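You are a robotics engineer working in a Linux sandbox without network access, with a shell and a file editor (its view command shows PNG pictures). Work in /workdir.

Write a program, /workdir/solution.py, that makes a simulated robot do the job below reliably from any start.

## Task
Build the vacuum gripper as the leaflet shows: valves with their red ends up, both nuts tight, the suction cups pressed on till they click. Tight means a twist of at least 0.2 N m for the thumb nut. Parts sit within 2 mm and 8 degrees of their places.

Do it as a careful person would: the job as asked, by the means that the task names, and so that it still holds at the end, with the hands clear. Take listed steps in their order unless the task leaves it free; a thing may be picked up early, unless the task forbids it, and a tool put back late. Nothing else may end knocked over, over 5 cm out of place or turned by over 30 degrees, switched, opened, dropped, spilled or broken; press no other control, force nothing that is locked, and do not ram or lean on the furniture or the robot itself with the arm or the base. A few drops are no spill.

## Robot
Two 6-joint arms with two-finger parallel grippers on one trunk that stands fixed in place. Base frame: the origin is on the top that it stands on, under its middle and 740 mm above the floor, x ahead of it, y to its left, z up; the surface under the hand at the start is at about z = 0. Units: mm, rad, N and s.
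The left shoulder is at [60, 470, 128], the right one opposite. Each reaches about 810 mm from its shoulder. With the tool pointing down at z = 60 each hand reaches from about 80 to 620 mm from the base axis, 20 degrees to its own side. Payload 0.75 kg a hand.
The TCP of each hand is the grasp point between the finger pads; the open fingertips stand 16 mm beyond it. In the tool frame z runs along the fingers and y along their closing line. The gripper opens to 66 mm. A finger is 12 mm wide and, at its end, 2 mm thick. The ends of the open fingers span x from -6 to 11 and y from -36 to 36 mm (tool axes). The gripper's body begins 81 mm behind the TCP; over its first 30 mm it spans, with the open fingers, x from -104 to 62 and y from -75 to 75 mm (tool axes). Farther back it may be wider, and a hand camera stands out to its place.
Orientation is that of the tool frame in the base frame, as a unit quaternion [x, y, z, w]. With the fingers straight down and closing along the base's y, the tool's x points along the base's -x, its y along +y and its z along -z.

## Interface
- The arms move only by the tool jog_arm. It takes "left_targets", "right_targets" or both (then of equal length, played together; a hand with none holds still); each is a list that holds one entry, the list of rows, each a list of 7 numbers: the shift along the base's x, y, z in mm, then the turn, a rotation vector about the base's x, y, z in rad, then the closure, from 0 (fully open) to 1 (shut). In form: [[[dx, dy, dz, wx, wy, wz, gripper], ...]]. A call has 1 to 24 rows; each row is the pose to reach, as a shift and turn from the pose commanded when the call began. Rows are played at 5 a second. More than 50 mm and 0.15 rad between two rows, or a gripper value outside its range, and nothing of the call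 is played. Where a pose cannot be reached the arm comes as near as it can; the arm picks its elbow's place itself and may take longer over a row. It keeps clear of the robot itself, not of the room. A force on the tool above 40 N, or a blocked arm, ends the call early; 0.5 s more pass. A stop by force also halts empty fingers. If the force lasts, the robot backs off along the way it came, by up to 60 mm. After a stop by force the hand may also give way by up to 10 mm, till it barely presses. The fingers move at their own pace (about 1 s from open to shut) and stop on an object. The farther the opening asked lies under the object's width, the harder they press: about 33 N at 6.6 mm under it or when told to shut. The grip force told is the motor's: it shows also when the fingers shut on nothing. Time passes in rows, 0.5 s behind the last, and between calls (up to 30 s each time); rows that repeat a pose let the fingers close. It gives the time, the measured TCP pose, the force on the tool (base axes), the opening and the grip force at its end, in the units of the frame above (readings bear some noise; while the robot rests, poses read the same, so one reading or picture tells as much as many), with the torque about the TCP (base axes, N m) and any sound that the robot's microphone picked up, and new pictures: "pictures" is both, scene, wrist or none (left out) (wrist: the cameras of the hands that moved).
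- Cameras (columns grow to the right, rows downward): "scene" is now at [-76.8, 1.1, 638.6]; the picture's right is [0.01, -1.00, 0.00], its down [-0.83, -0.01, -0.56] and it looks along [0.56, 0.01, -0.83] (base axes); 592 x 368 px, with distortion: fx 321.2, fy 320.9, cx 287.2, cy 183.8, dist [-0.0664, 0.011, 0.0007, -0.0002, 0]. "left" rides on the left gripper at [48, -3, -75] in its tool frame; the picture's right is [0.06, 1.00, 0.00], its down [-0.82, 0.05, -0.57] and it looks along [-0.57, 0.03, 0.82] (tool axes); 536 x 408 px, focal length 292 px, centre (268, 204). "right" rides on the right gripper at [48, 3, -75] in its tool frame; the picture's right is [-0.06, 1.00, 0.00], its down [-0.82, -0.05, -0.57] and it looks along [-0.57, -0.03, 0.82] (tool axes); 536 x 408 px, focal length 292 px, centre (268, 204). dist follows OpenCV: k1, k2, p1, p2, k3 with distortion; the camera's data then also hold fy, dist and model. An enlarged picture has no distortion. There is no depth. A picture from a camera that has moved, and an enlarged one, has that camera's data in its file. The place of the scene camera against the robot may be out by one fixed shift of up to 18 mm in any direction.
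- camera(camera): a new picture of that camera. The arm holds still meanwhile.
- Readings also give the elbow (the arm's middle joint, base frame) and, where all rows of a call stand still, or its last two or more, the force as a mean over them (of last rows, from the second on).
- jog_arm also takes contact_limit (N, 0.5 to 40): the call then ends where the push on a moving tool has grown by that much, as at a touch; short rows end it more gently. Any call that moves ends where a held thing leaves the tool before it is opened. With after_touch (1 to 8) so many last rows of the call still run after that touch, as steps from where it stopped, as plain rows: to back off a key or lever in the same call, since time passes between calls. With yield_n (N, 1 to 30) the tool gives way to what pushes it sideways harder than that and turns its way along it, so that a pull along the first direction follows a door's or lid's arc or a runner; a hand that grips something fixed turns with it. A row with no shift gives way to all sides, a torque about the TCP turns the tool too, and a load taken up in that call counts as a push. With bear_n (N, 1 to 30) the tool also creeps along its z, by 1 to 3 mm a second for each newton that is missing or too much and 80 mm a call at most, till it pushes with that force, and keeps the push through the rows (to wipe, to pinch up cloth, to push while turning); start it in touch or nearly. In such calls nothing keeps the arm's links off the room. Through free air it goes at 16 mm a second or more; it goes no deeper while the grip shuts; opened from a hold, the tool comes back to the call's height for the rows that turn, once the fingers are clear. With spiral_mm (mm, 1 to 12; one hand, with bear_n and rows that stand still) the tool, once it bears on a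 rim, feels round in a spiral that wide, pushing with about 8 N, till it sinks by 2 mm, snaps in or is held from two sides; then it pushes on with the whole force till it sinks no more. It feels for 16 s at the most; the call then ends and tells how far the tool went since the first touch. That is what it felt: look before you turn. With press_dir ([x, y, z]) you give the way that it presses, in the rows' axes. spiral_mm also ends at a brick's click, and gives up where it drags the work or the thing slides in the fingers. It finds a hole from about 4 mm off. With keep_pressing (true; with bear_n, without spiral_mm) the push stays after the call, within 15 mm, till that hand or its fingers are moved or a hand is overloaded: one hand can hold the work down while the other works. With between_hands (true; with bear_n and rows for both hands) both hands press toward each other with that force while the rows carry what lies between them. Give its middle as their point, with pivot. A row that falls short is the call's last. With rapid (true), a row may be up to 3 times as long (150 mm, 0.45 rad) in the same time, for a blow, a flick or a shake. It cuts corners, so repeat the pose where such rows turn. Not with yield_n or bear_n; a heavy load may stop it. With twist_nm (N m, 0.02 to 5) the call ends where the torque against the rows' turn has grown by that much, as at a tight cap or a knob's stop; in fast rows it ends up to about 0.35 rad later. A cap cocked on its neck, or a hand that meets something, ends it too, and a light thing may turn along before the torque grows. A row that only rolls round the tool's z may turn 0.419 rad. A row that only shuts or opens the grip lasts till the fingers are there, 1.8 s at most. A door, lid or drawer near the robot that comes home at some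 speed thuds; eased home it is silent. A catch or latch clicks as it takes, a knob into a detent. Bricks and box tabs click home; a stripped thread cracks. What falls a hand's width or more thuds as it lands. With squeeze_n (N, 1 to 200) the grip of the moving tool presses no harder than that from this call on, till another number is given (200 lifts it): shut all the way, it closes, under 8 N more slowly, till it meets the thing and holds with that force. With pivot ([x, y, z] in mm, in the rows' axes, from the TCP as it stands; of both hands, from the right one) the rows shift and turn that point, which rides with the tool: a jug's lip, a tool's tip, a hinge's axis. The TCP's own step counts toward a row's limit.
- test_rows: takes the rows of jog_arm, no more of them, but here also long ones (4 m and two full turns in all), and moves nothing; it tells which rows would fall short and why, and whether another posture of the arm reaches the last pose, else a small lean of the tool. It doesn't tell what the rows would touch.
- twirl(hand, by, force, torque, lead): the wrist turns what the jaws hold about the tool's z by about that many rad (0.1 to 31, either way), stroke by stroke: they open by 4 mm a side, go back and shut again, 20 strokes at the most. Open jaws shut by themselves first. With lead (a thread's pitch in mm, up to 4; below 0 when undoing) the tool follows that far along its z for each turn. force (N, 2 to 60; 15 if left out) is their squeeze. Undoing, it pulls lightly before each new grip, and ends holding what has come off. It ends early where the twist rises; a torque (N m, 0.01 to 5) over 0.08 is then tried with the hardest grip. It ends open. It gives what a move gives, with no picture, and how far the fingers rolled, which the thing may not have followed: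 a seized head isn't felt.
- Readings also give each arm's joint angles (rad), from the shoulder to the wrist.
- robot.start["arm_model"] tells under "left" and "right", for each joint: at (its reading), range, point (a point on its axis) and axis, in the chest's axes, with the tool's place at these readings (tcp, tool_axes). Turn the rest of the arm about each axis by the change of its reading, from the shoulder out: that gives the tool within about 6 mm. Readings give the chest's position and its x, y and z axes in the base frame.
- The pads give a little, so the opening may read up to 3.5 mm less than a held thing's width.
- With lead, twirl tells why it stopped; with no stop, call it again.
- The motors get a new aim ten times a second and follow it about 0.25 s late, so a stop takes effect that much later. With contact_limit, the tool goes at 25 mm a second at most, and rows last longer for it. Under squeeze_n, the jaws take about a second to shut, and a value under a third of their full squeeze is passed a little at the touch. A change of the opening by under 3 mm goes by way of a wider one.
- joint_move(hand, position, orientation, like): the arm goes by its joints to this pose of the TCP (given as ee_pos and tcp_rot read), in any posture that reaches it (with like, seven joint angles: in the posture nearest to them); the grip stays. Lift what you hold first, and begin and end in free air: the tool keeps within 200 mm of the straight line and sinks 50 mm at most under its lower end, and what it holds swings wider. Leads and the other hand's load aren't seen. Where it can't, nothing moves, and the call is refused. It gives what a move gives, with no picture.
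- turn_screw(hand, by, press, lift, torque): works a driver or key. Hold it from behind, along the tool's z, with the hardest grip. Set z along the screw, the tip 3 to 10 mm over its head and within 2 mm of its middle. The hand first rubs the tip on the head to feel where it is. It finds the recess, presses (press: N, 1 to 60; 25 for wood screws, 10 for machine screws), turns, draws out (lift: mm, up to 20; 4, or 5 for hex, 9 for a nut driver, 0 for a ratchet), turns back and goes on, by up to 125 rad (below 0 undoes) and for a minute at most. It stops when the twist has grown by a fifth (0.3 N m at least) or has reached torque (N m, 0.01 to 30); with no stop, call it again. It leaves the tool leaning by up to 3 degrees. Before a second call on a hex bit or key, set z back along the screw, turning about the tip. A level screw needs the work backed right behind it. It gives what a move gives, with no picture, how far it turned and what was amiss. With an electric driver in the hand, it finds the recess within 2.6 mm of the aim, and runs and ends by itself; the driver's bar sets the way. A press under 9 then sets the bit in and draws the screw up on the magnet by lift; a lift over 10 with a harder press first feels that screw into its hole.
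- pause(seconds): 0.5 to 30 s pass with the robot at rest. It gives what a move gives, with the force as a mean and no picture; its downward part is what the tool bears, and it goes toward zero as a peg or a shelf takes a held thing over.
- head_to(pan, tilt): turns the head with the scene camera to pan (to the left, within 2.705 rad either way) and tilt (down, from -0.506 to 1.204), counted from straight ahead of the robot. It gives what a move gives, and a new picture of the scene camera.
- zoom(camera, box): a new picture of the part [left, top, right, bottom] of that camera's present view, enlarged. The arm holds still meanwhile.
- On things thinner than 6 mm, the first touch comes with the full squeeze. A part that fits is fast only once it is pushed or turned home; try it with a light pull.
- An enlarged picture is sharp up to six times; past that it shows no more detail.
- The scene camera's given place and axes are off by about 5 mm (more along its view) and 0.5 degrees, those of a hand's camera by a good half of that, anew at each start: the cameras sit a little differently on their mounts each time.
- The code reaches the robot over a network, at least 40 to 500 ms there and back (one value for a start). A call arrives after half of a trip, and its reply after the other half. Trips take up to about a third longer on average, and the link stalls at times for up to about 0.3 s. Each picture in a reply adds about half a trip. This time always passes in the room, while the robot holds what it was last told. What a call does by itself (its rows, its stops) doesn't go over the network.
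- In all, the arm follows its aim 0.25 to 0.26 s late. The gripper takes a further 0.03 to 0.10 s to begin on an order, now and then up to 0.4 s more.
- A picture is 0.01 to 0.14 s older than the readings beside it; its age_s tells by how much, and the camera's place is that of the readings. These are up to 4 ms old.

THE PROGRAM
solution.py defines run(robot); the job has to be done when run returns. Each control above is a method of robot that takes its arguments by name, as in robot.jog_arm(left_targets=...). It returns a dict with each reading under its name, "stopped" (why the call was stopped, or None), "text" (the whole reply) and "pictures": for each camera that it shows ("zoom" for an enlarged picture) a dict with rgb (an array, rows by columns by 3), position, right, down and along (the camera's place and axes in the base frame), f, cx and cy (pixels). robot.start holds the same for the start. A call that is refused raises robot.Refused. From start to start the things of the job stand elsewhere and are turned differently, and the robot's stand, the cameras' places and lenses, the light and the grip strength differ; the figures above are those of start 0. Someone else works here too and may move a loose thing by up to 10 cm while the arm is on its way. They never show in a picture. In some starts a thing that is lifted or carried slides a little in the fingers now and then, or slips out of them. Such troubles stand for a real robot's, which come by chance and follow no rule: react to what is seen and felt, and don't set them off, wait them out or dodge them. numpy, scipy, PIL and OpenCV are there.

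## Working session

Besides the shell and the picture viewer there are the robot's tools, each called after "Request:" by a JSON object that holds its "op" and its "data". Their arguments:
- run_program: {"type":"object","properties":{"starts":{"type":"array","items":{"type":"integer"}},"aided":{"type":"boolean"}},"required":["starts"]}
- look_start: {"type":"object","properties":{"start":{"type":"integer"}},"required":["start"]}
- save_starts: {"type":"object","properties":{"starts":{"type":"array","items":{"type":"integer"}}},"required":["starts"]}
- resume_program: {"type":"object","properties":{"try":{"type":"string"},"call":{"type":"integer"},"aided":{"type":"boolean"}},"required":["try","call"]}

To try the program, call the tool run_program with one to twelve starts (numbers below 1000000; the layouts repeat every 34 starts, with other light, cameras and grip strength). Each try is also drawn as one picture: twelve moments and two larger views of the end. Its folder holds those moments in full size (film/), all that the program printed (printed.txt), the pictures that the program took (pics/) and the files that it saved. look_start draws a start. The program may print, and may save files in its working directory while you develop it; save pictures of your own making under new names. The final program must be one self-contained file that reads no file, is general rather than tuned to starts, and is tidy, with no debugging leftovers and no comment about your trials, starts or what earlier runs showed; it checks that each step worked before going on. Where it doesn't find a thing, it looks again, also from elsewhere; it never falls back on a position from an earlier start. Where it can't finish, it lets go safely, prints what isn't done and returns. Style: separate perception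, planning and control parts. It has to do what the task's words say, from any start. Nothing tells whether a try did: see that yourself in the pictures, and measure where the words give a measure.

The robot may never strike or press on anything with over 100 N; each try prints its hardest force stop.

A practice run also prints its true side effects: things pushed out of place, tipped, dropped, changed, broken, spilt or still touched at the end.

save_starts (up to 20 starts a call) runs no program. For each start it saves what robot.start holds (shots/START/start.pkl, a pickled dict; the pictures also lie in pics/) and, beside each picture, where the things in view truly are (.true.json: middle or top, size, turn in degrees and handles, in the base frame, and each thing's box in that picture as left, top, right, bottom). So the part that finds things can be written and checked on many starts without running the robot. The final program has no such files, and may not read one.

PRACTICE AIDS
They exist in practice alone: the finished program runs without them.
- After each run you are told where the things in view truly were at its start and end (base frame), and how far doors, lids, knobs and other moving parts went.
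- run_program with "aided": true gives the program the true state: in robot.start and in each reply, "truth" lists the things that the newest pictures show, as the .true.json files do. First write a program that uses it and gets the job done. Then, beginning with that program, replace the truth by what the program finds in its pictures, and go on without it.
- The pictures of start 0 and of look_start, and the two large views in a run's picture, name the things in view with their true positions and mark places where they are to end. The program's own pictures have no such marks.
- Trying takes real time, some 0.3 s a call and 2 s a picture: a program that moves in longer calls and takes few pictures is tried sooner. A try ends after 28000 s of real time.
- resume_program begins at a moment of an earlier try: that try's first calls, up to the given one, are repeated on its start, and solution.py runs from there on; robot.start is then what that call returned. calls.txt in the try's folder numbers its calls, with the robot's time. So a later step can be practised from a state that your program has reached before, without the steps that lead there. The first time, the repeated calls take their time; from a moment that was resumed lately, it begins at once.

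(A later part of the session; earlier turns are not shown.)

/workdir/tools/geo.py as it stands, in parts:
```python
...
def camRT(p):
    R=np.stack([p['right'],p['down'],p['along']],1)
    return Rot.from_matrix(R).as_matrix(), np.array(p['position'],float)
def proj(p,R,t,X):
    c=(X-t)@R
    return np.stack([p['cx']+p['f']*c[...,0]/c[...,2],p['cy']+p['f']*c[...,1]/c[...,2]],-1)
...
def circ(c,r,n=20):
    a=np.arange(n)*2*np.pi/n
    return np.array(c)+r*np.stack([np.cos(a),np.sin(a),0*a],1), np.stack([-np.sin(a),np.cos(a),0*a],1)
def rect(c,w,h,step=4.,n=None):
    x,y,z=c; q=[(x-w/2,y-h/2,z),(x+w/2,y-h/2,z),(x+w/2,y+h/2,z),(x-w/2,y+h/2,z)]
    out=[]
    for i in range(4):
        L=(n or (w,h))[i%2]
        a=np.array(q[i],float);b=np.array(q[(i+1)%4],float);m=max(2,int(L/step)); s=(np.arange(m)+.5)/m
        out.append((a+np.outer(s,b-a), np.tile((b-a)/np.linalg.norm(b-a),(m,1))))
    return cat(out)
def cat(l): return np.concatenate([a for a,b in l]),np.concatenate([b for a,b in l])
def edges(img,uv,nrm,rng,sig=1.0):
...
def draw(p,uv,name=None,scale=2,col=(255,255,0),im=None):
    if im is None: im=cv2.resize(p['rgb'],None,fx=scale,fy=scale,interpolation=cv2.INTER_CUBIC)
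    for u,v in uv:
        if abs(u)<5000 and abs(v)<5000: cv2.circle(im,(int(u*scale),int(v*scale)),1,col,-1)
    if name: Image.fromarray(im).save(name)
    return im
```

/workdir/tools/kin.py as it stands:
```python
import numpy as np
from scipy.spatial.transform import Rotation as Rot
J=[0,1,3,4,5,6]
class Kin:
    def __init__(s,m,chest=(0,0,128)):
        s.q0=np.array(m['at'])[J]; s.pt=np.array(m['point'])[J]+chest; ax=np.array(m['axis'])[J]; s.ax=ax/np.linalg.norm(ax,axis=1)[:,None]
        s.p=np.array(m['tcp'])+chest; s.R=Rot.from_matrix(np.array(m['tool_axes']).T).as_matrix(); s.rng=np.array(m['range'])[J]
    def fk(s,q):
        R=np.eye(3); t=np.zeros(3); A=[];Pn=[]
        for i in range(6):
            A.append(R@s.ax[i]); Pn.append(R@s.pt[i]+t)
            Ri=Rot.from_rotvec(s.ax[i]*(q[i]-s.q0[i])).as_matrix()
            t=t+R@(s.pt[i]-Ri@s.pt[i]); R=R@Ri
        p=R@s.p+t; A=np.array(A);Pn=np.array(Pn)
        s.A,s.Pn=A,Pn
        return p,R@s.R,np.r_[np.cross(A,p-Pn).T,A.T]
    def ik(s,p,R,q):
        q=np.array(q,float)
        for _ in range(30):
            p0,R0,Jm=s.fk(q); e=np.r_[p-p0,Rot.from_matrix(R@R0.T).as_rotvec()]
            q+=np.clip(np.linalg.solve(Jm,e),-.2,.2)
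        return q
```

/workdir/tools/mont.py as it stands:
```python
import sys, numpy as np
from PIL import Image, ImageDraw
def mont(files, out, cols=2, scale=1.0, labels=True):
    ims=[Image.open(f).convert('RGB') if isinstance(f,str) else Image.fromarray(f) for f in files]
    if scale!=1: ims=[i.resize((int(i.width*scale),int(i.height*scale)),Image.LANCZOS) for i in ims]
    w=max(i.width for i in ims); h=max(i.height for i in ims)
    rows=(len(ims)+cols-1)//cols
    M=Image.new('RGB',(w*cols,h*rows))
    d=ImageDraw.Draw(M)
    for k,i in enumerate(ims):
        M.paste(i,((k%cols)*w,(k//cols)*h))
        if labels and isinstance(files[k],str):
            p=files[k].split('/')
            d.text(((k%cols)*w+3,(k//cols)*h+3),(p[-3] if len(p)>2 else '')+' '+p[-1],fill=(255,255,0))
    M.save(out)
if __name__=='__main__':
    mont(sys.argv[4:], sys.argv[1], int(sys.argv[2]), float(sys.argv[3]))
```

```bash
cd /workdir; cat > tools/t4.py <<'EOF'
import sys; sys.path.insert(0,'tools')
from geo import *
from mont import mont
def model():
    l=[rect((0,0,30),240,120,5),rect((0,0,30),182.2,104.2,5)]
    l+=[circ((sx*68,sy*32,16),8.0,16) for sx in(-1,0,1) for sy in(-1,1)]
    l+=[circ((-38,0,16),13.05,24),rect((38,0,16),19.3,33.2,4)]
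    return cat(l)
P,T=model()
def prep(p):
    img=cv2.GaussianBlur(np.log(p['rgb'].astype(np.float32)+10),(0,0),1.0); p['img']=img*100
    p['dark']=cv2.dilate(cv2.morphologyEx((p['rgb'].max(2)<0.42*np.percentile(p['rgb'].max(2),75)).astype(np.uint8),cv2.MORPH_OPEN,np.ones((9,9))),np.ones((9,9)))
    gx=cv2.Sobel(img,cv2.CV_32F,1,0)/8; gy=cv2.Sobel(img,cv2.CV_32F,0,1)/8
    M=[]
    for k in range(8):
        a=k*np.pi/8; g=np.linalg.norm(gx*np.cos(a)+gy*np.sin(a),axis=2)-np.linalg.norm(-gx*np.sin(a)+gy*np.cos(a),axis=2)
        g=np.clip(g,0,.04)/.04; g[p['dark']>0]=0
        g=cv2.GaussianBlur(cv2.dilate(g,np.ones((3,3))),(0,0),1.5); g-=cv2.blur(g,(31,31)); g[[0,-1]]=0; g[:,[0,-1]]=0; M.append(g)
    p['M']=np.array(M)
def normals(p,R,t):
    uv=proj(p,R,t,P); d=proj(p,R,t,P+T*.1)-uv; d/=np.linalg.norm(d,axis=1)[:,None]; return uv,np.stack([-d[:,1],d[:,0]],1)
def refine(p,R,t):
    for rng in (6,5,4,3,3,2,2):
        uv,n=normals(p,R,t); h,w=p['dark'].shape
        ok=(uv[:,0]>4)&(uv[:,1]>4)&(uv[:,0]<w-4)&(uv[:,1]<h-4)
        q=uv.astype(int).clip(0,[w-1,h-1]); ok&=p['dark'][q[:,1],q[:,0]]==0
        o,s=edges(p['img'],uv,n,rng); vis=ok.copy(); ok&=s>2.5
        c=((P-t)@R)[ok]; nn=n[ok]; o=o[ok]
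        g=np.c_[nn/c[:,2:],-(nn*c[:,:2]).sum(1)/c[:,2]**2]*p['f']
        A=np.c_[np.cross(g,c),-g]; x=np.zeros(6)
        for _ in range(5):
            r=o-A@x; wt=1/(1+(r/(rng/5))**2); H=A.T@(A*wt[:,None])+np.diag([1e2]*3+[1e-2]*3); x=np.linalg.solve(H,A.T@(wt*o))
        t=t+R@x[3:]; R=R@Rot.from_rotvec(x[:3]).as_matrix()
    return R,t,(abs(r)<.7).sum(),vis.sum(),np.linalg.inv(H)
def search(p,R,t):
    prep(p); h,w=p['dark'].shape; cand=[]
    a=np.radians(np.arange(-7,7.1,.5)); gx,gy=np.meshgrid(a,a); Rs=Rot.from_rotvec(np.c_[gx.ravel(),gy.ravel(),0*gx.ravel()]).as_matrix()
    for roll in np.radians([-4,-2,0,2,4]):
      for dz in (-10,0,10):
        R2=R@Rot.from_rotvec([0,0,roll]).as_matrix(); t2=t+[0,0,dz]
        uv,n=normals(p,R2,t2); b=np.round(np.arctan2(n[:,1],n[:,0])/(np.pi/8)).astype(int)%8
        c=((P-t2)@R2)@Rs; u=(p['cx']+p['f']*c[...,0]/c[...,2]).astype(int).clip(0,w-1); v=(p['cy']+p['f']*c[...,1]/c[...,2]).astype(int).clip(0,h-1)
        S=p['M'][b,v,u].sum(1); k=S.argmax(); cand.append((S[k],R2@Rs[k],t2))
    cand.sort(key=lambda c:-c[0])
    return max((refine(p,*c[1:]) for c in cand[:5]),key=lambda r:r[2])
if __name__=='__main__':
  np.set_printoptions(precision=1,suppress=True,linewidth=200,floatmode='fixed')
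  for run in sys.argv[1:]:
    d=pickle.load(open(f'runs/{run}/rec.pkl','rb')); H=d['H']
    Rh=Rot.from_euler('z',H['yaw'],degrees=True).as_matrix(); th=np.array([*H['centre'][:2],0])-Rh@[0,10,0]
    ims=[]; out=[]
    for h in('left','right'):
      for r in d['rec'][h]:
        p=r['pic']
        if p is None: continue
        R0,t0=camRT(p); R,t,k,n,cov=search(p,Rh.T@R0,Rh.T@(t0-th))
        ims.append(draw(p,proj(p,R,t,P),scale=1)); R=Rh@R; t=Rh@t+th
        Rt=Rot.from_quat(r['quat']).as_matrix(); tcp=t+R@R0.T@(np.array(r['p'])-t0)
        print(h[0],k,n,'cam dt',t-t0,'tcp dt',tcp-r['p'],'drot',np.degrees(Rot.from_matrix(R@R0.T).as_rotvec()),'q',np.array(r['q'])[[0,1,3,4,5,6]])
        out.append(dict(h=h,R=R,t=t,R0=R0,t0=t0,k=k,n=n,cov=cov,p=r['p'],quat=r['quat'],q=r['q'],f=r['f'],m=r['m']))
    pickle.dump(dict(obs=out,model=d['model'],H=H),open(f'v/obs_{run}.pkl','wb'))
    mont(ims,'v/a.png',7,0.5)
EOF
time python3 tools/t4.py 004_start1 004_start4 004_start6
```

```text
l 284 335 cam dt [ 4.0 -3.3 -0.1] tcp dt [ 4.3 -2.5 -0.6] drot [ 1.5 -1.8 -2.4] q [ 1.2  0.3  1.6 -0.1  1.2 -0.0]
l 248 270 cam dt [ 3.5 -0.7 -1.4] tcp dt [ 5.4 -1.3  0.3] drot [ 1.3 -1.7 -2.1] q [ 1.3  0.6  1.1 -0.2  1.4  1.2]
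l 315 340 cam dt [ 3.6 -2.7 -1.1] tcp dt [ 5.1 -1.8 -0.7] drot [ 1.4 -1.5 -1.8] q [ 1.2  0.6  0.9 -0.0  1.8  0.4]
l 154 221 cam dt [-3.1 -5.8 -0.1] tcp dt [-1.1 -2.8 -2.5] drot [ 1.2 -2.3 -1.8] q [ 1.0  0.7  0.9  0.2  1.3 -2.1]
l 325 366 cam dt [ 4.5 -2.1 -2.2] tcp dt [ 5.4 -1.6 -2.1] drot [ 1.2 -1.8 -2.5] q [1.2 0.2 1.5 0.2 1.4 0.4]
l 326 354 cam dt [ 3.9 -2.6 -1.6] tcp dt [ 4.6 -1.9 -1.8] drot [ 1.5 -1.9 -2.3] q [1.2 0.3 1.4 0.2 1.4 0.3]
l 206 213 cam dt [ 3.1 -0.6 -3.6] tcp dt [ 4.3 -1.0 -2.8] drot [ 1.1 -1.8 -2.6] q [1.2 0.5 1.4 0.2 1.2 0.8]
l 336 351 cam dt [ 3.0 -3.6 -0.7] tcp dt [ 4.3 -2.5 -0.7] drot [ 1.4 -1.9 -1.9] q [ 1.2  0.5  1.1 -0.1  1.6  0.0]
l 258 328 cam dt [ 0.7 -5.6  0.2] tcp dt [ 1.1 -3.0 -2.0] drot [ 1.5 -2.3 -2.4] q [ 1.0  0.5  1.3  0.1  1.3 -1.0]
l 252 284 cam dt [ 3.6 -1.9 -2.8] tcp dt [ 3.5 -1.5 -3.1] drot [ 1.2 -1.9 -2.9] q [1.1 0.3 1.6 0.3 1.1 0.2]
l 304 319 cam dt [ 3.6 -2.0 -2.2] tcp dt [ 5.5 -0.9 -2.0] drot [ 1.1 -1.4 -2.2] q [1.2 0.5 1.2 0.2 1.8 0.5]
l 267 303 cam dt [-1.7 -4.5  0.0] tcp dt [ 0.2 -2.1 -1.8] drot [ 1.0 -2.0 -1.4] q [ 1.0  0.7  0.7  0.0  1.6 -1.9]
l 195 209 cam dt [ 3.7 -4.8  0.3] tcp dt [ 3.8 -3.9 -0.3] drot [ 1.5 -1.8 -2.2] q [ 1.2  0.5  1.3 -0.1  1.2 -0.2]
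l 216 248 cam dt [-2.6 -5.2  0.3] tcp dt [ 0.0 -2.5 -1.2] drot [ 1.1 -2.1 -1.8] q [ 1.1  0.8  0.8 -0.1  1.5 -1.9]
r 275 284 cam dt [5.6 1.6 0.1] tcp dt [ 3.5  3.6 -0.3] drot [0.1 0.6 2.6] q [ 1.1  0.3  1.4 -0.0  1.3  0.4]
r 219 226 cam dt [ 4.4 -3.8 -0.3] tcp dt [ 5.0 -1.9 -0.6] drot [0.1 0.4 2.6] q [ 1.1  0.4  1.4 -0.0  1.2  1.9]
r 244 258 cam dt [ 3.1 -4.8 -0.5] tcp dt [ 4.4 -3.3 -0.5] drot [-0.1  0.2  2.7] q [ 1.2  0.5  1.3 -0.1  1.3  2.2]
r 263 332 cam dt [-2.0  4.0 -0.3] tcp dt [-3.5  2.2 -0.1] drot [0.2 0.1 2.6] q [ 0.8  0.5  1.0  0.1  1.6 -1.8]
r 253 288 cam dt [-2.5  2.4 -0.6] tcp dt [-3.6  0.6 -0.4] drot [0.3 0.0 2.6] q [ 0.9  0.5  1.0  0.1  1.6 -1.9]
r 308 310 cam dt [ 5.6 -1.6 -0.0] tcp dt [ 5.0  0.9 -0.6] drot [0.0 0.6 2.6] q [ 1.3  0.3  1.4 -0.1  1.4  1.3]
r 302 303 cam dt [4.7 2.2 0.4] tcp dt [2.6 3.9 0.3] drot [0.1 0.2 2.5] q [1.1 0.2 1.7 0.0 1.2 0.3]
r 244 253 cam dt [ 5.1  0.9 -0.3] tcp dt [ 3.3  3.1 -0.7] drot [0.3 0.7 2.6] q [ 1.1  0.4  1.4 -0.0  1.3  0.6]
r 237 242 cam dt [-3.3  1.2 -0.5] tcp dt [-3.8 -0.8 -0.7] drot [ 0.1 -0.3  2.4] q [ 1.0  0.4  1.4  0.1  1.2 -2.1]
r 162 180 cam dt [-3.3 -1.1 -1.4] tcp dt [-3.1 -2.8 -1.2] drot [-0.1  0.4  2.5] q [ 1.1  0.6  1.2 -0.2  1.4 -2.3]
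r 266 286 cam dt [ 0.2  4.8 -0.6] tcp dt [-2.3  4.4  0.1] drot [0.7 0.1 2.4] q [ 0.9  0.4  1.5  0.2  1.3 -1.1]
r 243 246 cam dt [ 5.6 -2.0  0.5] tcp dt [ 5.2  0.4 -0.1] drot [0.3 0.8 2.6] q [1.3 0.4 1.3 0.0 1.4 1.4]
r 202 253 cam dt [-2.6  3.2 -0.3] tcp dt [-4.0  1.6  0.3] drot [0.6 0.4 2.6] q [ 0.8  0.7  1.0  0.1  1.7 -1.8]
r 331 339 cam dt [ 4.0 -4.0  0.1] tcp dt [ 4.9 -2.0 -0.4] drot [0.7 0.4 2.6] q [1.3 0.7 0.8 0.1 1.6 2.0]
l 267 329 cam dt [8.3 7.9 4.5] tcp dt [3.0 5.6 8.5] drot [-0.4  4.1  1.9] q [ 1.1  0.7  0.8  0.1  1.6 -2.3]
l 263 279 cam dt [ 2.5  6.3 10.5] tcp dt [-4.0  8.4  6.6] drot [0.1 4.5 2.3] q [ 1.4  0.5  1.0 -0.1  1.7  1.7]
l 107 265 cam dt [ 8.6 -8.0  7.3] tcp dt [ 3.0 -4.9  8.5] drot [3.3 5.3 2.0] q [ 1.1  0.4  1.5  0.0  1.3 -1.2]
l 306 388 cam dt [-2.3 11.7  3.2] tcp dt [-2.0 13.3  1.1] drot [-0.1  4.5  3.3] q [ 1.3 -0.2  2.0 -0.2  0.9  0.0]
l 294 328 cam dt [ 6.0  2.9 14.6] tcp dt [-1.4  4.2 13.4] drot [0.4 4.4 2.3] q [1.3 0.6 1.1 0.3 1.5 1.5]
l 269 285 cam dt [ 1.6  6.3 10.5] tcp dt [-3.2  9.4  6.2] drot [0.5 4.7 2.8] q [ 1.4  0.3  1.4 -0.1  1.2  1.1]
l 236 345 cam dt [-2.3  8.2  9.0] tcp dt [-5.1  7.8  9.2] drot [-0.4  4.0  3.4] q [ 1.2 -0.0  1.9  0.0  1.3 -0.4]
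l 232 365 cam dt [-0.9 11.8  6.3] tcp dt [-3.8  9.2  8.2] drot [-1.1  3.5  3.2] q [ 1.0  0.2  1.5 -0.1  1.4 -1.2]
l 266 315 cam dt [0.5 4.7 9.8] tcp dt [-4.5  9.3  5.8] drot [0.9 4.1 3.6] q [ 1.5  0.4  1.4 -0.2  1.3  1.3]
l 255 355 cam dt [ 2.0 11.4  6.7] tcp dt [-0.5  8.6 10.2] drot [-1.2  3.9  2.3] q [ 1.0  0.3  1.4  0.2  1.5 -1.2]
l 265 363 cam dt [ 6.7 11.9  4.5] tcp dt [2.5 8.7 8.7] drot [-1.4  4.1  1.7] q [ 1.0  0.5  1.0  0.1  1.5 -2.0]
l 301 326 cam dt [6.1 4.9 7.7] tcp dt [-1.3  7.0  5.3] drot [0.5 4.6 2.5] q [ 1.4  0.5  1.1 -0.2  1.3  2.5]
l 334 358 cam dt [ 2.2  7.3 12.1] tcp dt [-3.4  9.1  9.7] drot [0.4 4.5 2.5] q [1.4 0.3 1.3 0.0 1.6 0.6]
l 215 268 cam dt [ 7.2 11.7  3.9] tcp dt [3.7 8.0 7.9] drot [-0.9  4.1  3.0] q [ 1.1  0.4  1.4  0.2  1.1 -2.1]
r 336 337 cam dt [-2.7 -0.5 -1.1] tcp dt [-6.1  0.3 -0.7] drot [0.6 1.7 1.7] q [ 1.3  0.3  1.5 -0.2  1.5 -0.6]
r 316 325 cam dt [-0.3 -0.4  2.0] tcp dt [-3.4  1.1  1.3] drot [0.4 1.6 1.5] q [ 1.4 -0.0  1.9 -0.2  1.0  0.5]
r 332 343 cam dt [-2.0 -0.0 -1.2] tcp dt [-5.2  1.4 -0.4] drot [1.0 1.5 1.6] q [ 1.1  0.1  1.8 -0.1  1.3 -0.7]
r 300 306 cam dt [ 2.2 -2.3  3.1] tcp dt [-0.0  0.7  2.2] drot [1.2 1.4 1.7] q [1.3 0.3 1.5 0.0 1.2 1.3]
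r 269 272 cam dt [-2.4  0.8 -0.7] tcp dt [-5.4  2.7  0.7] drot [1.6 1.5 1.3] q [ 1.1  0.3  1.6  0.1  1.5 -0.6]
r 318 324 cam dt [-1.4 -0.3  0.8] tcp dt [-4.2  1.0  1.3] drot [0.8 1.3 1.4] q [ 1.3  0.1  1.8 -0.1  1.0 -0.1]
r 301 304 cam dt [-0.0  0.8  1.4] tcp dt [-3.0  2.8  2.2] drot [1.3 1.4 1.5] q [ 1.2  0.1  1.8  0.1  1.3 -0.0]
r 249 256 cam dt [-2.1  0.2  0.4] tcp dt [-4.7  1.7  1.6] drot [1.3 1.1 1.3] q [ 1.2  0.1  1.8  0.1  1.2 -0.4]
r 366 373 cam dt [-3.2 -0.6 -1.2] tcp dt [-6.1  0.2 -0.3] drot [0.9 1.2 1.7] q [ 1.1  0.2  1.5 -0.2  1.4 -1.0]
r 266 270 cam dt [-1.8 -0.7 -0.6] tcp dt [-5.1  0.0 -1.1] drot [0.1 1.6 1.5] q [ 1.4  0.3  1.6 -0.4  1.1 -0.1]
r 367 377 cam dt [-2.7 -0.3 -0.3] tcp dt [-5.1  0.7  1.1] drot [1.3 1.0 1.6] q [ 1.0  0.2  1.6 -0.0  1.3 -1.3]
r 253 262 cam dt [ 0.2 -0.6  1.4] tcp dt [-2.8  1.4  0.1] drot [0.5 1.8 1.7] q [ 1.4  0.4  1.4 -0.2  1.3  0.7]
r 342 348 cam dt [ 1.4 -2.4  2.6] tcp dt [-1.0  0.7  1.0] drot [1.1 1.9 2.0] q [ 1.4  0.4  1.1 -0.0  1.6  1.3]
r 259 263 cam dt [-3.2 -3.4 -0.3] tcp dt [-4.6 -3.3  0.2] drot [0.8 1.2 1.7] q [ 1.3  0.6  1.2 -0.1  1.3 -2.1]
l 272 321 cam dt [ 0.2 10.2  2.5] tcp dt [-0.9  9.9  3.2] drot [0.0 1.1 0.5] q [ 1.0  0.5  1.2  0.0  1.4 -1.2]
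l 299 347 cam dt [-1.0  5.7  1.6] tcp dt [-1.4  7.1 -0.6] drot [1.2 1.7 0.8] q [ 1.2 -0.0  1.8 -0.1  0.9 -0.1]
l 216 263 cam dt [-0.2  1.8  2.2] tcp dt [-2.0  2.9  0.8] drot [ 1.0  1.6 -0.0] q [ 1.5  0.7  1.0 -0.2  1.5  1.7]
l 168 185 cam dt [-1.7  1.8  2.4] tcp dt [-3.6  2.5  0.8] drot [ 0.7  1.5 -0.1] q [ 1.4  0.6  1.2 -0.2  1.4  1.2]
l 369 382 cam dt [2.6 1.0 2.1] tcp dt [0.8 1.8 1.4] drot [ 0.8  1.5 -0.5] q [ 1.4  0.7  0.8 -0.1  1.4  2.4]
l 307 318 cam dt [-2.4  3.1  4.9] tcp dt [-4.5  3.7  3.9] drot [ 0.6  1.4 -0.4] q [1.3 0.5 1.0 0.0 1.7 0.5]
l 264 300 cam dt [4.2 6.5 0.7] tcp dt [3.0 6.7 1.5] drot [0.3 1.1 0.1] q [ 1.1  0.6  1.1  0.2  1.2 -2.1]
l 295 332 cam dt [0.5 3.1 4.0] tcp dt [-1.5  3.3  3.3] drot [ 0.3  1.2 -0.5] q [1.3 0.2 1.6 0.2 1.3 0.5]
l 297 315 cam dt [-2.0  4.9  4.3] tcp dt [-3.9  5.4  3.3] drot [ 0.6  1.2 -0.5] q [1.3 0.3 1.4 0.2 1.3 0.4]
l 212 232 cam dt [-1.6  3.2  4.6] tcp dt [-3.6  3.9  3.4] drot [ 0.6  1.4 -0.3] q [1.3 0.4 1.4 0.1 1.1 0.9]
l 322 339 cam dt [-3.4  4.3  3.5] tcp dt [-5.5  5.1  2.5] drot [ 0.7  1.5 -0.1] q [ 1.3  0.4  1.2 -0.1  1.6  0.1]
l 265 323 cam dt [2.0 9.0 1.7] tcp dt [0.6 8.7 2.7] drot [-0.0  1.2  0.3] q [ 1.0  0.7  0.9  0.0  1.6 -1.6]
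l 295 335 cam dt [-0.1  7.7  1.6] tcp dt [-1.1  7.6  2.0] drot [0.1 1.3 0.5] q [ 1.0  0.4  1.4  0.1  1.2 -1.0]
l 309 339 cam dt [5.2 7.2 0.5] tcp dt [3.2 7.5 1.5] drot [ 0.2  1.4 -0.1] q [ 1.1  0.7  0.6 -0.0  1.6 -2.0]
r 374 387 cam dt [ 2.5 -6.8  2.9] tcp dt [ 3.9 -7.7  3.0] drot [-1.2 -1.7  2.2] q [1.2 0.2 1.5 0.1 1.6 0.3]
r 262 314 cam dt [-3.0 -0.3 -0.8] tcp dt [ 0.6 -1.8 -0.1] drot [-1.3 -2.0  2.2] q [1.3 0.5 1.1 0.3 1.3 2.0]
r 305 335 cam dt [ 0.6 -1.6  2.7] tcp dt [ 1.6 -1.0  3.7] drot [-1.2 -1.7  2.2] q [ 1.3  0.2  1.6 -0.2  1.4  0.7]
r 284 325 cam dt [0.8 1.3 4.2] tcp dt [ 2.3 -2.1  2.8] drot [-1.8 -1.4  1.4] q [ 0.9  0.4  1.1 -0.0  1.5 -2.0]
r 308 316 cam dt [1.8 1.4 4.2] tcp dt [ 4.0 -1.1  3.7] drot [-1.4 -1.3  0.9] q [ 1.1  0.7  0.8 -0.1  1.8 -2.2]
r 292 304 cam dt [2.6 0.7 3.1] tcp dt [ 3.9 -2.6  1.6] drot [-1.4 -1.4  1.7] q [ 1.0  0.5  1.1  0.1  1.6 -1.8]
r 338 375 cam dt [ 3.3 -0.3  5.0] tcp dt [ 3.6 -3.4  3.0] drot [-2.0 -1.4  1.7] q [ 0.9  0.1  1.7  0.1  1.4 -1.0]
r 281 301 cam dt [ 1.5 -4.2  2.5] tcp dt [ 2.1 -3.1  3.5] drot [-1.3 -1.7  2.5] q [ 1.4  0.2  1.7 -0.2  1.2  0.8]
r 339 378 cam dt [ 2.7 -1.1  2.9] tcp dt [ 2.7 -3.0  1.5] drot [-1.8 -1.5  2.0] q [ 1.0 -0.1  1.9  0.0  1.2 -0.5]
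r 300 315 cam dt [ 1.9 -4.4  3.6] tcp dt [ 2.1 -5.2  3.2] drot [-1.5 -1.5  2.1] q [ 1.2  0.2  1.7 -0.1  1.2  0.1]
r 154 186 cam dt [2.6 0.6 3.3] tcp dt [ 3.5 -2.9  1.9] drot [-1.5 -1.2  2.0] q [ 1.0  0.5  1.4  0.0  1.5 -1.4]
r 268 301 cam dt [-2.3  1.0  0.1] tcp dt [1.4 0.4 2.1] drot [-1.7 -1.7  2.5] q [ 1.3  0.4  1.4 -0.1  1.2  2.3]
r 221 278 cam dt [1.7 2.4 4.6] tcp dt [ 2.5 -1.6  2.6] drot [-2.1 -1.3  1.8] q [ 0.8  0.4  1.2  0.1  1.5 -1.8]
r 296 330 cam dt [2.2 0.2 2.6] tcp dt [ 3.2 -2.9  1.0] drot [-1.5 -1.3  1.6] q [ 0.9  0.4  1.2  0.1  1.5 -1.9]
real	0m35.539s
user	0m34.066s
sys	0m1.339s
```

```bash
cd /workdir; cat > tools/t5.py <<'EOF'
import sys,pickle; sys.path.insert(0,'tools')
from kin import *
np.set_printoptions(precision=1,suppress=True,linewidth=220,floatmode='fixed')
def skew(v): return np.array([[0,-v[2],v[1]],[v[2],0,-v[0]],[-v[1],v[0],0]])
def grav(K,q):
    p,R,Jm=K.fk(q); A,Pn=K.A,K.Pn
    pts=[(Pn[1]*.4+Pn[2]*.6,.8,2),(Pn[2]*.5+Pn[4]*.5,.7,4),(Pn[4]*.5+p*.5-R[:,0]*8,.9,6)]
    t=np.zeros(6)
    for x,m,n in pts:
        for i in range(n): t[i]+=A[i]@np.cross(x-Pn[i],[0,0,-9.81e-3*m])
    return t
for run in sys.argv[2:]:
  d=pickle.load(open(f'v/obs_{run}.pkl','rb')); c=np.array([*d['H']['centre'][:2],0])
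  for h in('left','right'):
    K=Kin(d['model'][h]); rows=[];ys=[];Ws=[];O=[]
    for o in d['obs']:
        if o['h']!=h or o['k']<.6*o['n']: continue
        q=np.array(o['q'])[J]; g=grav(K,q); p,Rt,Jm=K.fk(q); t0=o['t0']
        Jc=np.r_[np.cross(K.A,t0-K.Pn).T,K.A.T]
        cols=[Jc*.02]
        cols.append(np.r_[Rt,np.zeros((3,3))]*2); cols.append(np.r_[np.zeros((3,3)),Rt]*.004)
        cols.append(np.c_[np.r_[np.eye(3)[:,:2]*.4,np.zeros((3,2))],np.r_[np.cross([0,0,1],t0-c),0,0,1]*.005])
        mode=sys.argv[1]
        if 'g' in mode: cols.append((Jc*g)[:,1:5]*[.003,.003,.02,.02])
        if 's' in mode: cols.append((Jc*np.tanh(g/.01))[:,3:6]*.005)
        if 'b' in mode: cols.append(np.r_[np.eye(3),np.zeros((3,3))]*2)
        if 'k' in mode: cols.append(Jc*(q-[1.2,.4,1.3,0,1.4,0])*.01)
        if 'h' in mode: cols+= [Jc*np.sin(q)*.005,Jc*np.cos(q)*.005]
        A=np.concatenate(cols,1); y=np.r_[o['t']-t0,Rot.from_matrix(o['R']@o['R0'].T).as_rotvec()]
        B=np.zeros((6,6)); B[:3,3:]=o['R']; B[3:,:3]=o['R']
        C=B@o['cov']@B.T*.3+np.diag([.1]*3+[2e-4]*3)**2+Jc@np.diag([.0005,.0003,.0003,.001,.001,.001])**2@Jc.T
        W=np.linalg.cholesky(np.linalg.inv(C)).T
        rows.append(A);ys.append(y);Ws.append(W);O.append((o,Jc,g))
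    A=np.concatenate([W@a for W,a in zip(Ws,rows)]); y=np.concatenate([W@a for W,a in zip(Ws,ys)])
    x=np.linalg.solve(A.T@A+np.eye(A.shape[1]),A.T@y)
    res=np.array([b-a@x for a,b in zip(rows,ys)])
    tc=np.array([r[:3]+np.cross(r[3:],np.array(o[0]['p'])-o[0]['t0']) for r,o in zip(res,O)])
    print(run,h,'chi',np.std(y-A@x).round(2),'tcp rms',tc.std(0).round(2).tolist(),'rot',np.degrees(res[:,3:].std(0)).round(2).tolist(),'\n   dq deg',np.degrees(x[:6]*.02),'cam',x[6:9]*2,np.degrees(x[9:12]*.004),'rest',x[12:])
    if 'v' in mode:
        for r,(o,Jc,g) in zip(res,O): print(np.linalg.solve(Jc.T@np.diag([1]*3+[2e4]*3)@Jc+np.eye(6)*1e3,Jc.T@np.diag([1]*3+[2e4]*3)@r)*1e3,np.round(g*10,1),np.array(o['q'])[J])
EOF
for m in x g gs gsk; do echo $m; python3 tools/t5.py $m 004_start1 004_start4 004_start6; done
```

```text
x
004_start1 left chi 0.93 tcp rms [0.38, 0.33, 0.37] rot [0.06, 0.13, 0.05] 
   dq deg [ 0.6  0.3 -0.5 -2.1  0.4 -1.1] cam [-2.6  0.4  1.0] [-0.3  0.3  0.0] rest [ 1.5 -3.1 -0.5]
004_start1 right chi 0.72 tcp rms [0.21, 0.23, 0.3] rot [0.07, 0.09, 0.04] 
   dq deg [-0.2 -0.1  0.3  0.4 -0.2 -2.5] cam [-4.6  1.2 -0.0] [-0.1  0.1 -0.1] rest [1.0 1.5 0.8]
004_start4 left chi 1.29 tcp rms [0.51, 0.49, 0.79] rot [0.19, 0.15, 0.1] 
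   dq deg [-1.8 -0.3 -0.1  4.1  1.6  0.6] cam [ 2.9 -0.1 -4.9] [-0.1  0.2 -0.0] rest [-1.4  5.4 -0.7]
004_start4 right chi 0.91 tcp rms [0.28, 0.28, 0.36] rot [0.07, 0.09, 0.07] 
   dq deg [-0.4 -0.5  0.5  1.8 -0.8 -1.9] cam [-2.6  2.0 -0.5] [-0.1  0.2 -0.1] rest [-1.0 -4.3  1.3]
004_start6 left chi 2.58 tcp rms [1.0, 0.79, 0.38] rot [0.2, 0.21, 0.36] 
   dq deg [-0.6  0.0 -0.0  1.3  0.9 -0.7] cam [ 2.6 -2.9 -2.4] [-0.2  0.1  0.0] rest [-0.9  2.6 -0.1]
004_start6 right chi 2.76 tcp rms [0.69, 1.32, 0.63] rot [0.16, 0.16, 0.28] 
   dq deg [ 0.6 -0.0  0.0 -2.1  0.8 -0.4] cam [ 1.9  0.3 -2.0] [ 0.1 -0.0 -0.0] rest [2.1 4.0 2.2]
g
004_start1 left chi 0.92 tcp rms [0.39, 0.33, 0.37] rot [0.07, 0.13, 0.04] 
   dq deg [ 0.6  0.3 -0.7 -2.1  0.4 -1.1] cam [-2.6  0.5  1.2] [-0.3  0.3  0.0] rest [ 1.5 -3.1 -0.5 -0.0  0.4  0.1  0.1]
004_start1 right chi 0.71 tcp rms [0.2, 0.22, 0.31] rot [0.07, 0.09, 0.04] 
   dq deg [-0.2 -0.1  0.3  0.4 -0.2 -2.5] cam [-4.6  1.2 -0.1] [-0.1  0.1 -0.1] rest [ 0.9  1.4  0.8  0.0 -0.1 -0.2  0.0]
004_start4 left chi 1.12 tcp rms [0.47, 0.47, 0.56] rot [0.15, 0.13, 0.1] 
   dq deg [-1.8 -1.1 -0.6  4.1  1.7  0.6] cam [ 2.9  0.0 -4.2] [-0.1  0.2 -0.0] rest [-0.4  2.0 -0.7  0.4  1.1  0.4 -0.3]
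004_start4 right chi 0.83 tcp rms [0.28, 0.31, 0.27] rot [0.08, 0.08, 0.07] 
   dq deg [-0.4 -1.0  0.5  1.8 -0.7 -1.8] cam [-2.7  2.0  0.4] [-0.1  0.2 -0.1] rest [-0.4 -2.2  1.6  0.3  0.3  0.3  0.1]
004_start6 left chi 2.53 tcp rms [0.98, 0.82, 0.43] rot [0.17, 0.18, 0.36] 
   dq deg [-0.6 -0.2 -0.7  1.3  1.0 -0.7] cam [ 2.6 -2.9 -1.5] [-0.2  0.1  0.0] rest [-0.7  1.9 -0.1  0.1  1.1  0.6  0.1]
004_start6 right chi 2.73 tcp rms [0.68, 1.3, 0.6] rot [0.17, 0.14, 0.29] 
   dq deg [ 0.6 -0.2  0.4 -2.1  0.8 -0.4] cam [ 1.8  0.3 -1.9] [ 0.1 -0.0 -0.0] rest [ 2.4  4.8  2.2  0.1 -0.5  0.2 -0.1]
gs
004_start1 left chi 0.86 tcp rms [0.35, 0.32, 0.36] rot [0.06, 0.12, 0.03] 
   dq deg [ 0.6  0.3 -0.8 -2.1  0.4 -1.1] cam [-2.6  0.4  0.9] [-0.3  0.3  0.0] rest [ 1.4 -3.1 -0.5 -0.0  0.6 -0.3  0.0  0.2 -0.0 -0.3]
004_start1 right chi 0.69 tcp rms [0.19, 0.19, 0.32] rot [0.07, 0.09, 0.04] 
   dq deg [-0.2 -0.1  0.3  0.4 -0.2 -2.5] cam [-4.6  1.2 -0.1] [-0.1  0.1 -0.1] rest [ 0.9  1.5  0.8  0.0 -0.1 -0.4 -0.2  0.1  0.1 -0.1]
004_start4 left chi 1.1 tcp rms [0.47, 0.46, 0.56] rot [0.15, 0.14, 0.1] 
   dq deg [-1.8 -1.1 -0.6  4.1  1.7  0.6] cam [ 2.9  0.0 -4.1] [-0.1  0.2 -0.0] rest [-0.4  2.0 -0.7  0.4  1.1  0.6 -0.2 -0.1 -0.0 -0.2]
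004_start4 right chi 0.82 tcp rms [0.28, 0.31, 0.27] rot [0.07, 0.08, 0.07] 
   dq deg [-0.4 -1.0  0.5  1.8 -0.7 -1.8] cam [-2.7  2.0  0.2] [-0.1  0.2 -0.1] rest [-0.4 -2.2  1.6  0.3  0.3  0.2 -0.0  0.0  0.0 -0.1]
004_start6 left chi 2.35 tcp rms [0.96, 0.81, 0.45] rot [0.17, 0.16, 0.31] 
   dq deg [-0.6 -0.1 -0.6  1.3  0.9 -0.7] cam [ 2.6 -2.8 -2.0] [-0.2  0.1  0.0] rest [-0.6  1.8 -0.2  0.0  1.0  0.4  0.1  0.1 -0.1 -0.9]
004_start6 right chi 2.68 tcp rms [0.64, 1.25, 0.59] rot [0.17, 0.16, 0.28] 
   dq deg [ 0.6 -0.2  0.2 -2.1  0.8 -0.4] cam [ 1.8  0.3 -1.7] [ 0.1 -0.0 -0.0] rest [ 2.3  4.4  2.2  0.1 -0.3  0.7  1.0 -0.3 -0.5  0.3]
gsk
004_start1 left chi 0.71 tcp rms [0.21, 0.25, 0.26] rot [0.06, 0.13, 0.03] 
   dq deg [ 0.6  0.2 -1.1 -2.1  0.5 -1.2] cam [-2.2  0.4 -0.2] [-0.2  0.3  0.0] rest [ 0.5 -1.1 -0.2  0.3  0.5 -0.2 -0.2  0.1 -0.0 -0.2 -1.1 -0.2  0.5 -0.3  0.3 -0.1]
004_start1 right chi 0.63 tcp rms [0.19, 0.18, 0.29] rot [0.07, 0.08, 0.03] 
   dq deg [-0.2 -0.4  0.2  0.4 -0.2 -2.4] cam [-4.5  1.3 -0.2] [-0.1  0.1 -0.1] rest [ 0.4  0.4  1.0  0.3 -0.2  0.0 -0.2  0.1  0.1 -0.1 -0.4 -0.4  0.2  0.6  0.3 -0.1]
004_start4 left chi 0.98 tcp rms [0.46, 0.41, 0.56] rot [0.15, 0.13, 0.07] 
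   dq deg [-1.8 -0.9 -0.8  4.1  1.9  0.5] cam [ 2.4  0.0 -2.8] [-0.1  0.2 -0.0] rest [ 0.1  0.3 -0.6  0.1  1.6  0.2 -0.2 -0.1 -0.1 -0.2  1.0  0.9  0.1 -0.6 -0.1  0.0]
004_start4 right chi 0.74 tcp rms [0.27, 0.23, 0.28] rot [0.07, 0.08, 0.05] 
   dq deg [-0.4 -0.6  0.6  1.8 -0.7 -1.8] cam [-2.8  2.0  0.7] [-0.1  0.2 -0.1] rest [-0.1 -1.1  1.5 -0.2  0.3 -0.1  0.4  0.0  0.1 -0.1  0.5  0.8 -0.2 -0.5  0.3 -0.0]
004_start6 left chi 1.86 tcp rms [0.89, 0.79, 0.45] rot [0.14, 0.15, 0.17] 
   dq deg [-0.7 -0.4 -0.2  1.3  1.3 -0.6] cam [ 2.8 -2.8  1.1] [-0.2  0.1  0.0] rest [-0.3  1.2 -0.5  0.1  0.1 -0.1  0.3  0.1 -0.1  0.2  0.5 -0.4 -0.7 -1.9 -1.3 -0.4]
004_start6 right chi 2.21 tcp rms [0.64, 1.18, 0.7] rot [0.18, 0.14, 0.16] 
   dq deg [ 0.5  0.2  0.1 -2.1  0.8 -0.5] cam [ 2.3  0.2 -1.7] [ 0.1  0.0 -0.0] rest [ 1.2  1.8  2.3 -0.2 -0.4 -0.2  1.3 -0.0 -0.5  0.2 -0.8 -0.3 -0.5 -1.1  0.1 -0.4]
```

```bash
cd /workdir; python3 - <<'EOF'
import re
s=open('tools/t5.py').read()
s=s.replace("    for o in d['obs']:\n","    rec=pickle.load(open(f'runs/{run}/rec.pkl','rb'))['rec'][h]\n    for o in d['obs']:\n")
s=s.replace("        mode=sys.argv[1]\n","        mode=sys.argv[1]\n        i=[r['q'] for r in rec].index(o['q']); dq=q-np.array(rec[i-1]['q'])[J]\n        if 'd' in mode: cols.append(Jc*np.tanh(dq/.02)*.005)\n")
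s=s.replace("O.append((o,Jc,g))","O.append((o,Jc,dq))")
open('tools/t5.py','w').write(s)
EOF
for m in d dg; do echo $m; python3 tools/t5.py $m 004_start1 004_start4 004_start6; done;  python3 tools/t5.py dgv 004_start6
```

```text
d
004_start1 left chi 0.84 tcp rms [0.38, 0.32, 0.36] rot [0.07, 0.12, 0.04] 
   dq deg [ 0.6  0.3 -0.5 -2.1  0.4 -1.1] cam [-2.6  0.5  0.9] [-0.3  0.3  0.0] rest [ 1.3 -2.8 -0.4 -0.1 -0.1 -0.0 -0.1 -0.0 -0.2]
004_start1 right chi 0.65 tcp rms [0.17, 0.22, 0.25] rot [0.06, 0.09, 0.04] 
   dq deg [-0.2 -0.0  0.2  0.4 -0.2 -2.5] cam [-4.5  1.2 -0.2] [-0.1  0.1 -0.1] rest [ 0.7  0.9  0.8 -0.1 -0.0  0.1  0.0  0.1 -0.2]
004_start4 left chi 1.22 tcp rms [0.48, 0.43, 0.82] rot [0.16, 0.16, 0.08] 
   dq deg [-1.8 -0.4 -0.0  4.1  1.6  0.5] cam [ 2.8  0.0 -4.4] [-0.1  0.1 -0.0] rest [-1.1  4.3 -0.6  0.1  0.1  0.1 -0.3  0.1 -0.1]
004_start4 right chi 0.85 tcp rms [0.29, 0.29, 0.32] rot [0.06, 0.09, 0.05] 
   dq deg [-0.4 -0.6  0.6  1.8 -0.7 -1.9] cam [-2.6  2.0  0.0] [-0.1  0.2 -0.1] rest [-0.8 -3.4  1.5  0.0  0.1 -0.0 -0.1 -0.1 -0.1]
004_start6 left chi 1.65 tcp rms [0.73, 0.66, 0.43] rot [0.21, 0.16, 0.1] 
   dq deg [-0.7 -0.1  0.1  1.3  0.9 -0.7] cam [ 3.0 -2.5 -2.0] [-0.1  0.1  0.0] rest [-0.8  2.4 -0.1 -0.2 -0.3 -0.4 -0.4 -0.3 -1.2]
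004_start6 right chi 2.04 tcp rms [0.71, 0.99, 0.74] rot [0.16, 0.13, 0.16] 
   dq deg [ 0.5  0.1 -0.1 -2.1  0.7 -0.6] cam [ 2.0  0.0 -2.2] [ 0.1 -0.0 -0.0] rest [ 1.0  1.6  1.6 -0.3 -0.4 -0.3 -0.2  0.1 -1.2]
dg
004_start1 left chi 0.83 tcp rms [0.36, 0.31, 0.34] rot [0.07, 0.13, 0.05] 
   dq deg [ 0.6  0.3 -0.6 -2.1  0.4 -1.1] cam [-2.5  0.5  0.8] [-0.3  0.3  0.0] rest [ 1.2 -2.6 -0.4 -0.1 -0.1 -0.0 -0.3 -0.1 -0.2  0.0  0.2 -0.5 -0.1]
004_start1 right chi 0.64 tcp rms [0.16, 0.21, 0.26] rot [0.06, 0.09, 0.04] 
   dq deg [-0.2 -0.1  0.4  0.4 -0.2 -2.5] cam [-4.5  1.2 -0.2] [-0.1  0.1 -0.1] rest [ 0.7  0.9  0.8 -0.1 -0.0  0.1 -0.1  0.1 -0.2  0.0 -0.2 -0.3  0.1]
004_start4 left chi 1.04 tcp rms [0.48, 0.42, 0.56] rot [0.15, 0.13, 0.08] 
   dq deg [-1.8 -1.2 -0.7  4.1  1.8  0.5] cam [ 2.8 -0.0 -3.3] [-0.1  0.2 -0.0] rest [-0.3  1.4 -0.6  0.2  0.1  0.0 -0.1 -0.0 -0.1  0.4  1.2  0.3 -0.2]
004_start4 right chi 0.79 tcp rms [0.28, 0.29, 0.27] rot [0.06, 0.08, 0.05] 
   dq deg [-0.4 -1.1  0.5  1.8 -0.7 -1.8] cam [-2.8  2.1  0.6] [-0.1  0.2 -0.1] rest [-0.3 -2.0  1.6  0.0  0.0 -0.0  0.0 -0.1 -0.1  0.3  0.2  0.3  0.1]
004_start6 left chi 1.53 tcp rms [0.72, 0.69, 0.57] rot [0.16, 0.14, 0.11] 
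   dq deg [-0.6 -0.0 -0.7  1.3  0.9 -0.7] cam [ 2.9 -2.5 -1.5] [-0.1  0.0  0.0] rest [-0.8  2.4 -0.2 -0.2 -0.3 -0.5 -0.1 -0.2 -1.2 -0.1  1.2  0.9  0.3]
004_start6 right chi 1.95 tcp rms [0.65, 0.96, 0.69] rot [0.15, 0.13, 0.17] 
   dq deg [ 0.5 -0.1  0.5 -2.1  0.9 -0.6] cam [ 1.8  0.0 -1.4] [ 0.1 -0.1 -0.0] rest [ 1.2  2.1  1.7 -0.3 -0.4 -0.2 -0.0  0.7 -1.2  0.1 -1.1  0.5  1.7]
004_start6 left chi 1.53 tcp rms [0.72, 0.69, 0.57] rot [0.16, 0.14, 0.11] 
   dq deg [-0.6 -0.0 -0.7  1.3  0.9 -0.7] cam [ 2.9 -2.5 -1.5] [-0.1  0.0  0.0] rest [-0.8  2.4 -0.2 -0.2 -0.3 -0.5 -0.1 -0.2 -1.2 -0.1  1.2  0.9  0.3]
[ 1.2 -6.6  8.7 -1.5 -4.8  1.9] [  2.5   5.6  -5.3   0.2  -0.4 -12.4] [ 1.0  0.5  1.2  0.0  1.4 -1.2]
[ -3.9   6.9 -16.5   6.3  16.8  -7.9] [ 1.3 -4.3  5.4 -1.5 -5.9 -0.8] [ 1.2 -0.0  1.8 -0.1  0.9 -0.1]
[ 0.3 -1.3  3.2 -1.4 -2.4  0.6] [ 1.9  2.3 -1.7 -2.1 -0.5 16.9] [ 1.5  0.7  1.0 -0.2  1.5  1.7]
[ 1.0 -1.1  3.4 -0.8 -4.2 -0.4] [ 0.2 -0.3  1.1 -1.7 -0.7 12.5] [ 1.4  0.6  1.2 -0.2  1.4  1.2]
[ 0.4 -1.4  3.1 -0.3 -1.6 -0.7] [ 0.4 -0.8  0.8 -1.5 -2.6 23.6] [ 1.4  0.7  0.8 -0.1  1.4  2.4]
[ 2.4  1.6 -5.1 -2.3  4.3  3.9] [-0.0 -1.5  3.4 -0.1 -0.5  4.9] [1.3 0.5 1.0 0.0 1.7 0.5]
[ 1.9  2.1 -4.8 -4.2  2.6  2.8] [ -1.3  -0.3   1.7   1.4  -4.1 -20.7] [ 1.1  0.6  1.1  0.2  1.2 -2.1]
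[-4.8  2.4 -3.9  2.2 -0.9 -8.2] [ 0.9 -3.1  4.5  1.4 -2.0  5.4] [1.3 0.2 1.6 0.2 1.3 0.5]
[-1.1  0.2 -0.1  0.4  3.5 -0.9] [-0.9  0.1  0.4  1.4 -1.6  4.5] [1.3 0.3 1.4 0.2 1.3 0.4]
[-0.9 -1.7  2.9  2.9  1.9 -1.8] [-0.2 -0.0  1.9  1.2 -3.3  9.3] [1.3 0.4 1.4 0.1 1.1 0.9]
[ 2.7  3.7 -8.6 -0.8  6.1  5.8] [-0.3  0.0 -0.3 -0.8  1.0  1.0] [ 1.3  0.4  1.2 -0.1  1.6  0.1]
[ 0.0 -3.2  5.8 -1.5 -2.4  2.5] [ -0.9   2.1  -2.7  -0.0   0.6 -16.3] [ 1.0  0.7  0.9  0.0  1.6 -1.6]
[-0.6  0.2 -0.4  1.8 -0.1  0.5] [-0.1 -1.9  3.4  1.2 -2.7 -9.4] [ 1.0  0.4  1.4  0.1  1.2 -1.0]
[ 0.2  2.3 -2.6  0.6 -0.6 -2.4] [  0.3   0.9  -2.4  -0.5  -0.3 -20.2] [ 1.1  0.7  0.6 -0.0  1.6 -2.0]
004_start6 right chi 1.95 tcp rms [0.65, 0.96, 0.69] rot [0.15, 0.13, 0.17] 
   dq deg [ 0.5 -0.1  0.5 -2.1  0.9 -0.6] cam [ 1.8  0.0 -1.4] [ 0.1 -0.1 -0.0] rest [ 1.2  2.1  1.7 -0.3 -0.4 -0.2 -0.0  0.7 -1.2  0.1 -1.1  0.5  1.7]
[-4.6 -7.2  7.3 -0.2 -2.1 -1.8] [ 3.0  4.4 -3.4  1.3  0.3  3.3] [1.2 0.2 1.5 0.1 1.6 0.3]
[ -2.7   8.6 -12.8   0.8   7.1   6.3] [-0.3  1.6 -1.4  3.3 -2.1 19.8] [1.3 0.5 1.1 0.3 1.3 2.0]
[-0.9  2.4 -6.7  1.9  2.3 -1.5] [-0.2 -2.6  3.8 -2.0 -1.6  7.3] [ 1.3  0.2  1.6 -0.2  1.4  0.7]
[ 0.7 -1.1  2.1 -2.6  0.3  2.1] [ -1.3   1.3  -1.6  -0.3  -0.5 -19.7] [ 0.9  0.4  1.1 -0.0  1.5 -2.0]
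[-1.0  2.1 -4.4  0.9  2.6 -1.8] [  1.3   1.6  -2.1  -1.4   2.1 -22.4] [ 1.1  0.7  0.8 -0.1  1.8 -2.2]
[-2.1  0.6  0.9  2.1 -1.6 -2.6] [ -0.4   0.1   0.1   0.8   0.7 -18.0] [ 1.0  0.5  1.1  0.1  1.6 -1.8]
[ 3.4  1.8 -8.1 -4.0  8.0  6.8] [-1.2 -1.8  2.0  0.7 -0.4 -9.9] [ 0.9  0.1  1.7  0.1  1.4 -1.0]
[-2.0 -0.9  3.2  2.7 -1.8 -5.9] [ 2.7  0.5  0.8 -2.6 -2.2  8.3] [ 1.4  0.2  1.7 -0.2  1.2  0.8]
[ 4.5  2.9 -2.7 -2.4 -1.2  4.1] [-1.3 -1.8  1.6  0.1 -0.9 -5.0] [ 1.0 -0.1  1.9  0.0  1.2 -0.5]
[-1.1 -1.8  1.5  3.1  1.7  2.4] [ 1.1  0.9 -0.4 -0.9 -1.2  0.8] [ 1.2  0.2  1.7 -0.1  1.2  0.1]
[-0.9  1.7 -0.2  1.4 -1.7 -1.7] [ -0.8   2.0  -2.0   0.2   1.8 -14.2] [ 1.0  0.5  1.4  0.0  1.5 -1.4]
[-0.2  2.9 -5.6  0.7  4.2 -6.2] [ 1.6 -0.4  0.2 -1.2 -1.5 23.4] [ 1.3  0.4  1.4 -0.1  1.2  2.3]
[ 4.0  0.9 -5.3 -5.2  3.6  2.6] [ -2.2  -0.0   0.1   0.6   0.1 -17.7] [ 0.8  0.4  1.2  0.1  1.5 -1.8]
[ 0.6 -3.5  6.2  2.8 -2.9 -1.3] [  0.3  -0.1   0.6   0.7  -0.9 -18.6] [ 0.9  0.4  1.2  0.1  1.5 -1.9]
```

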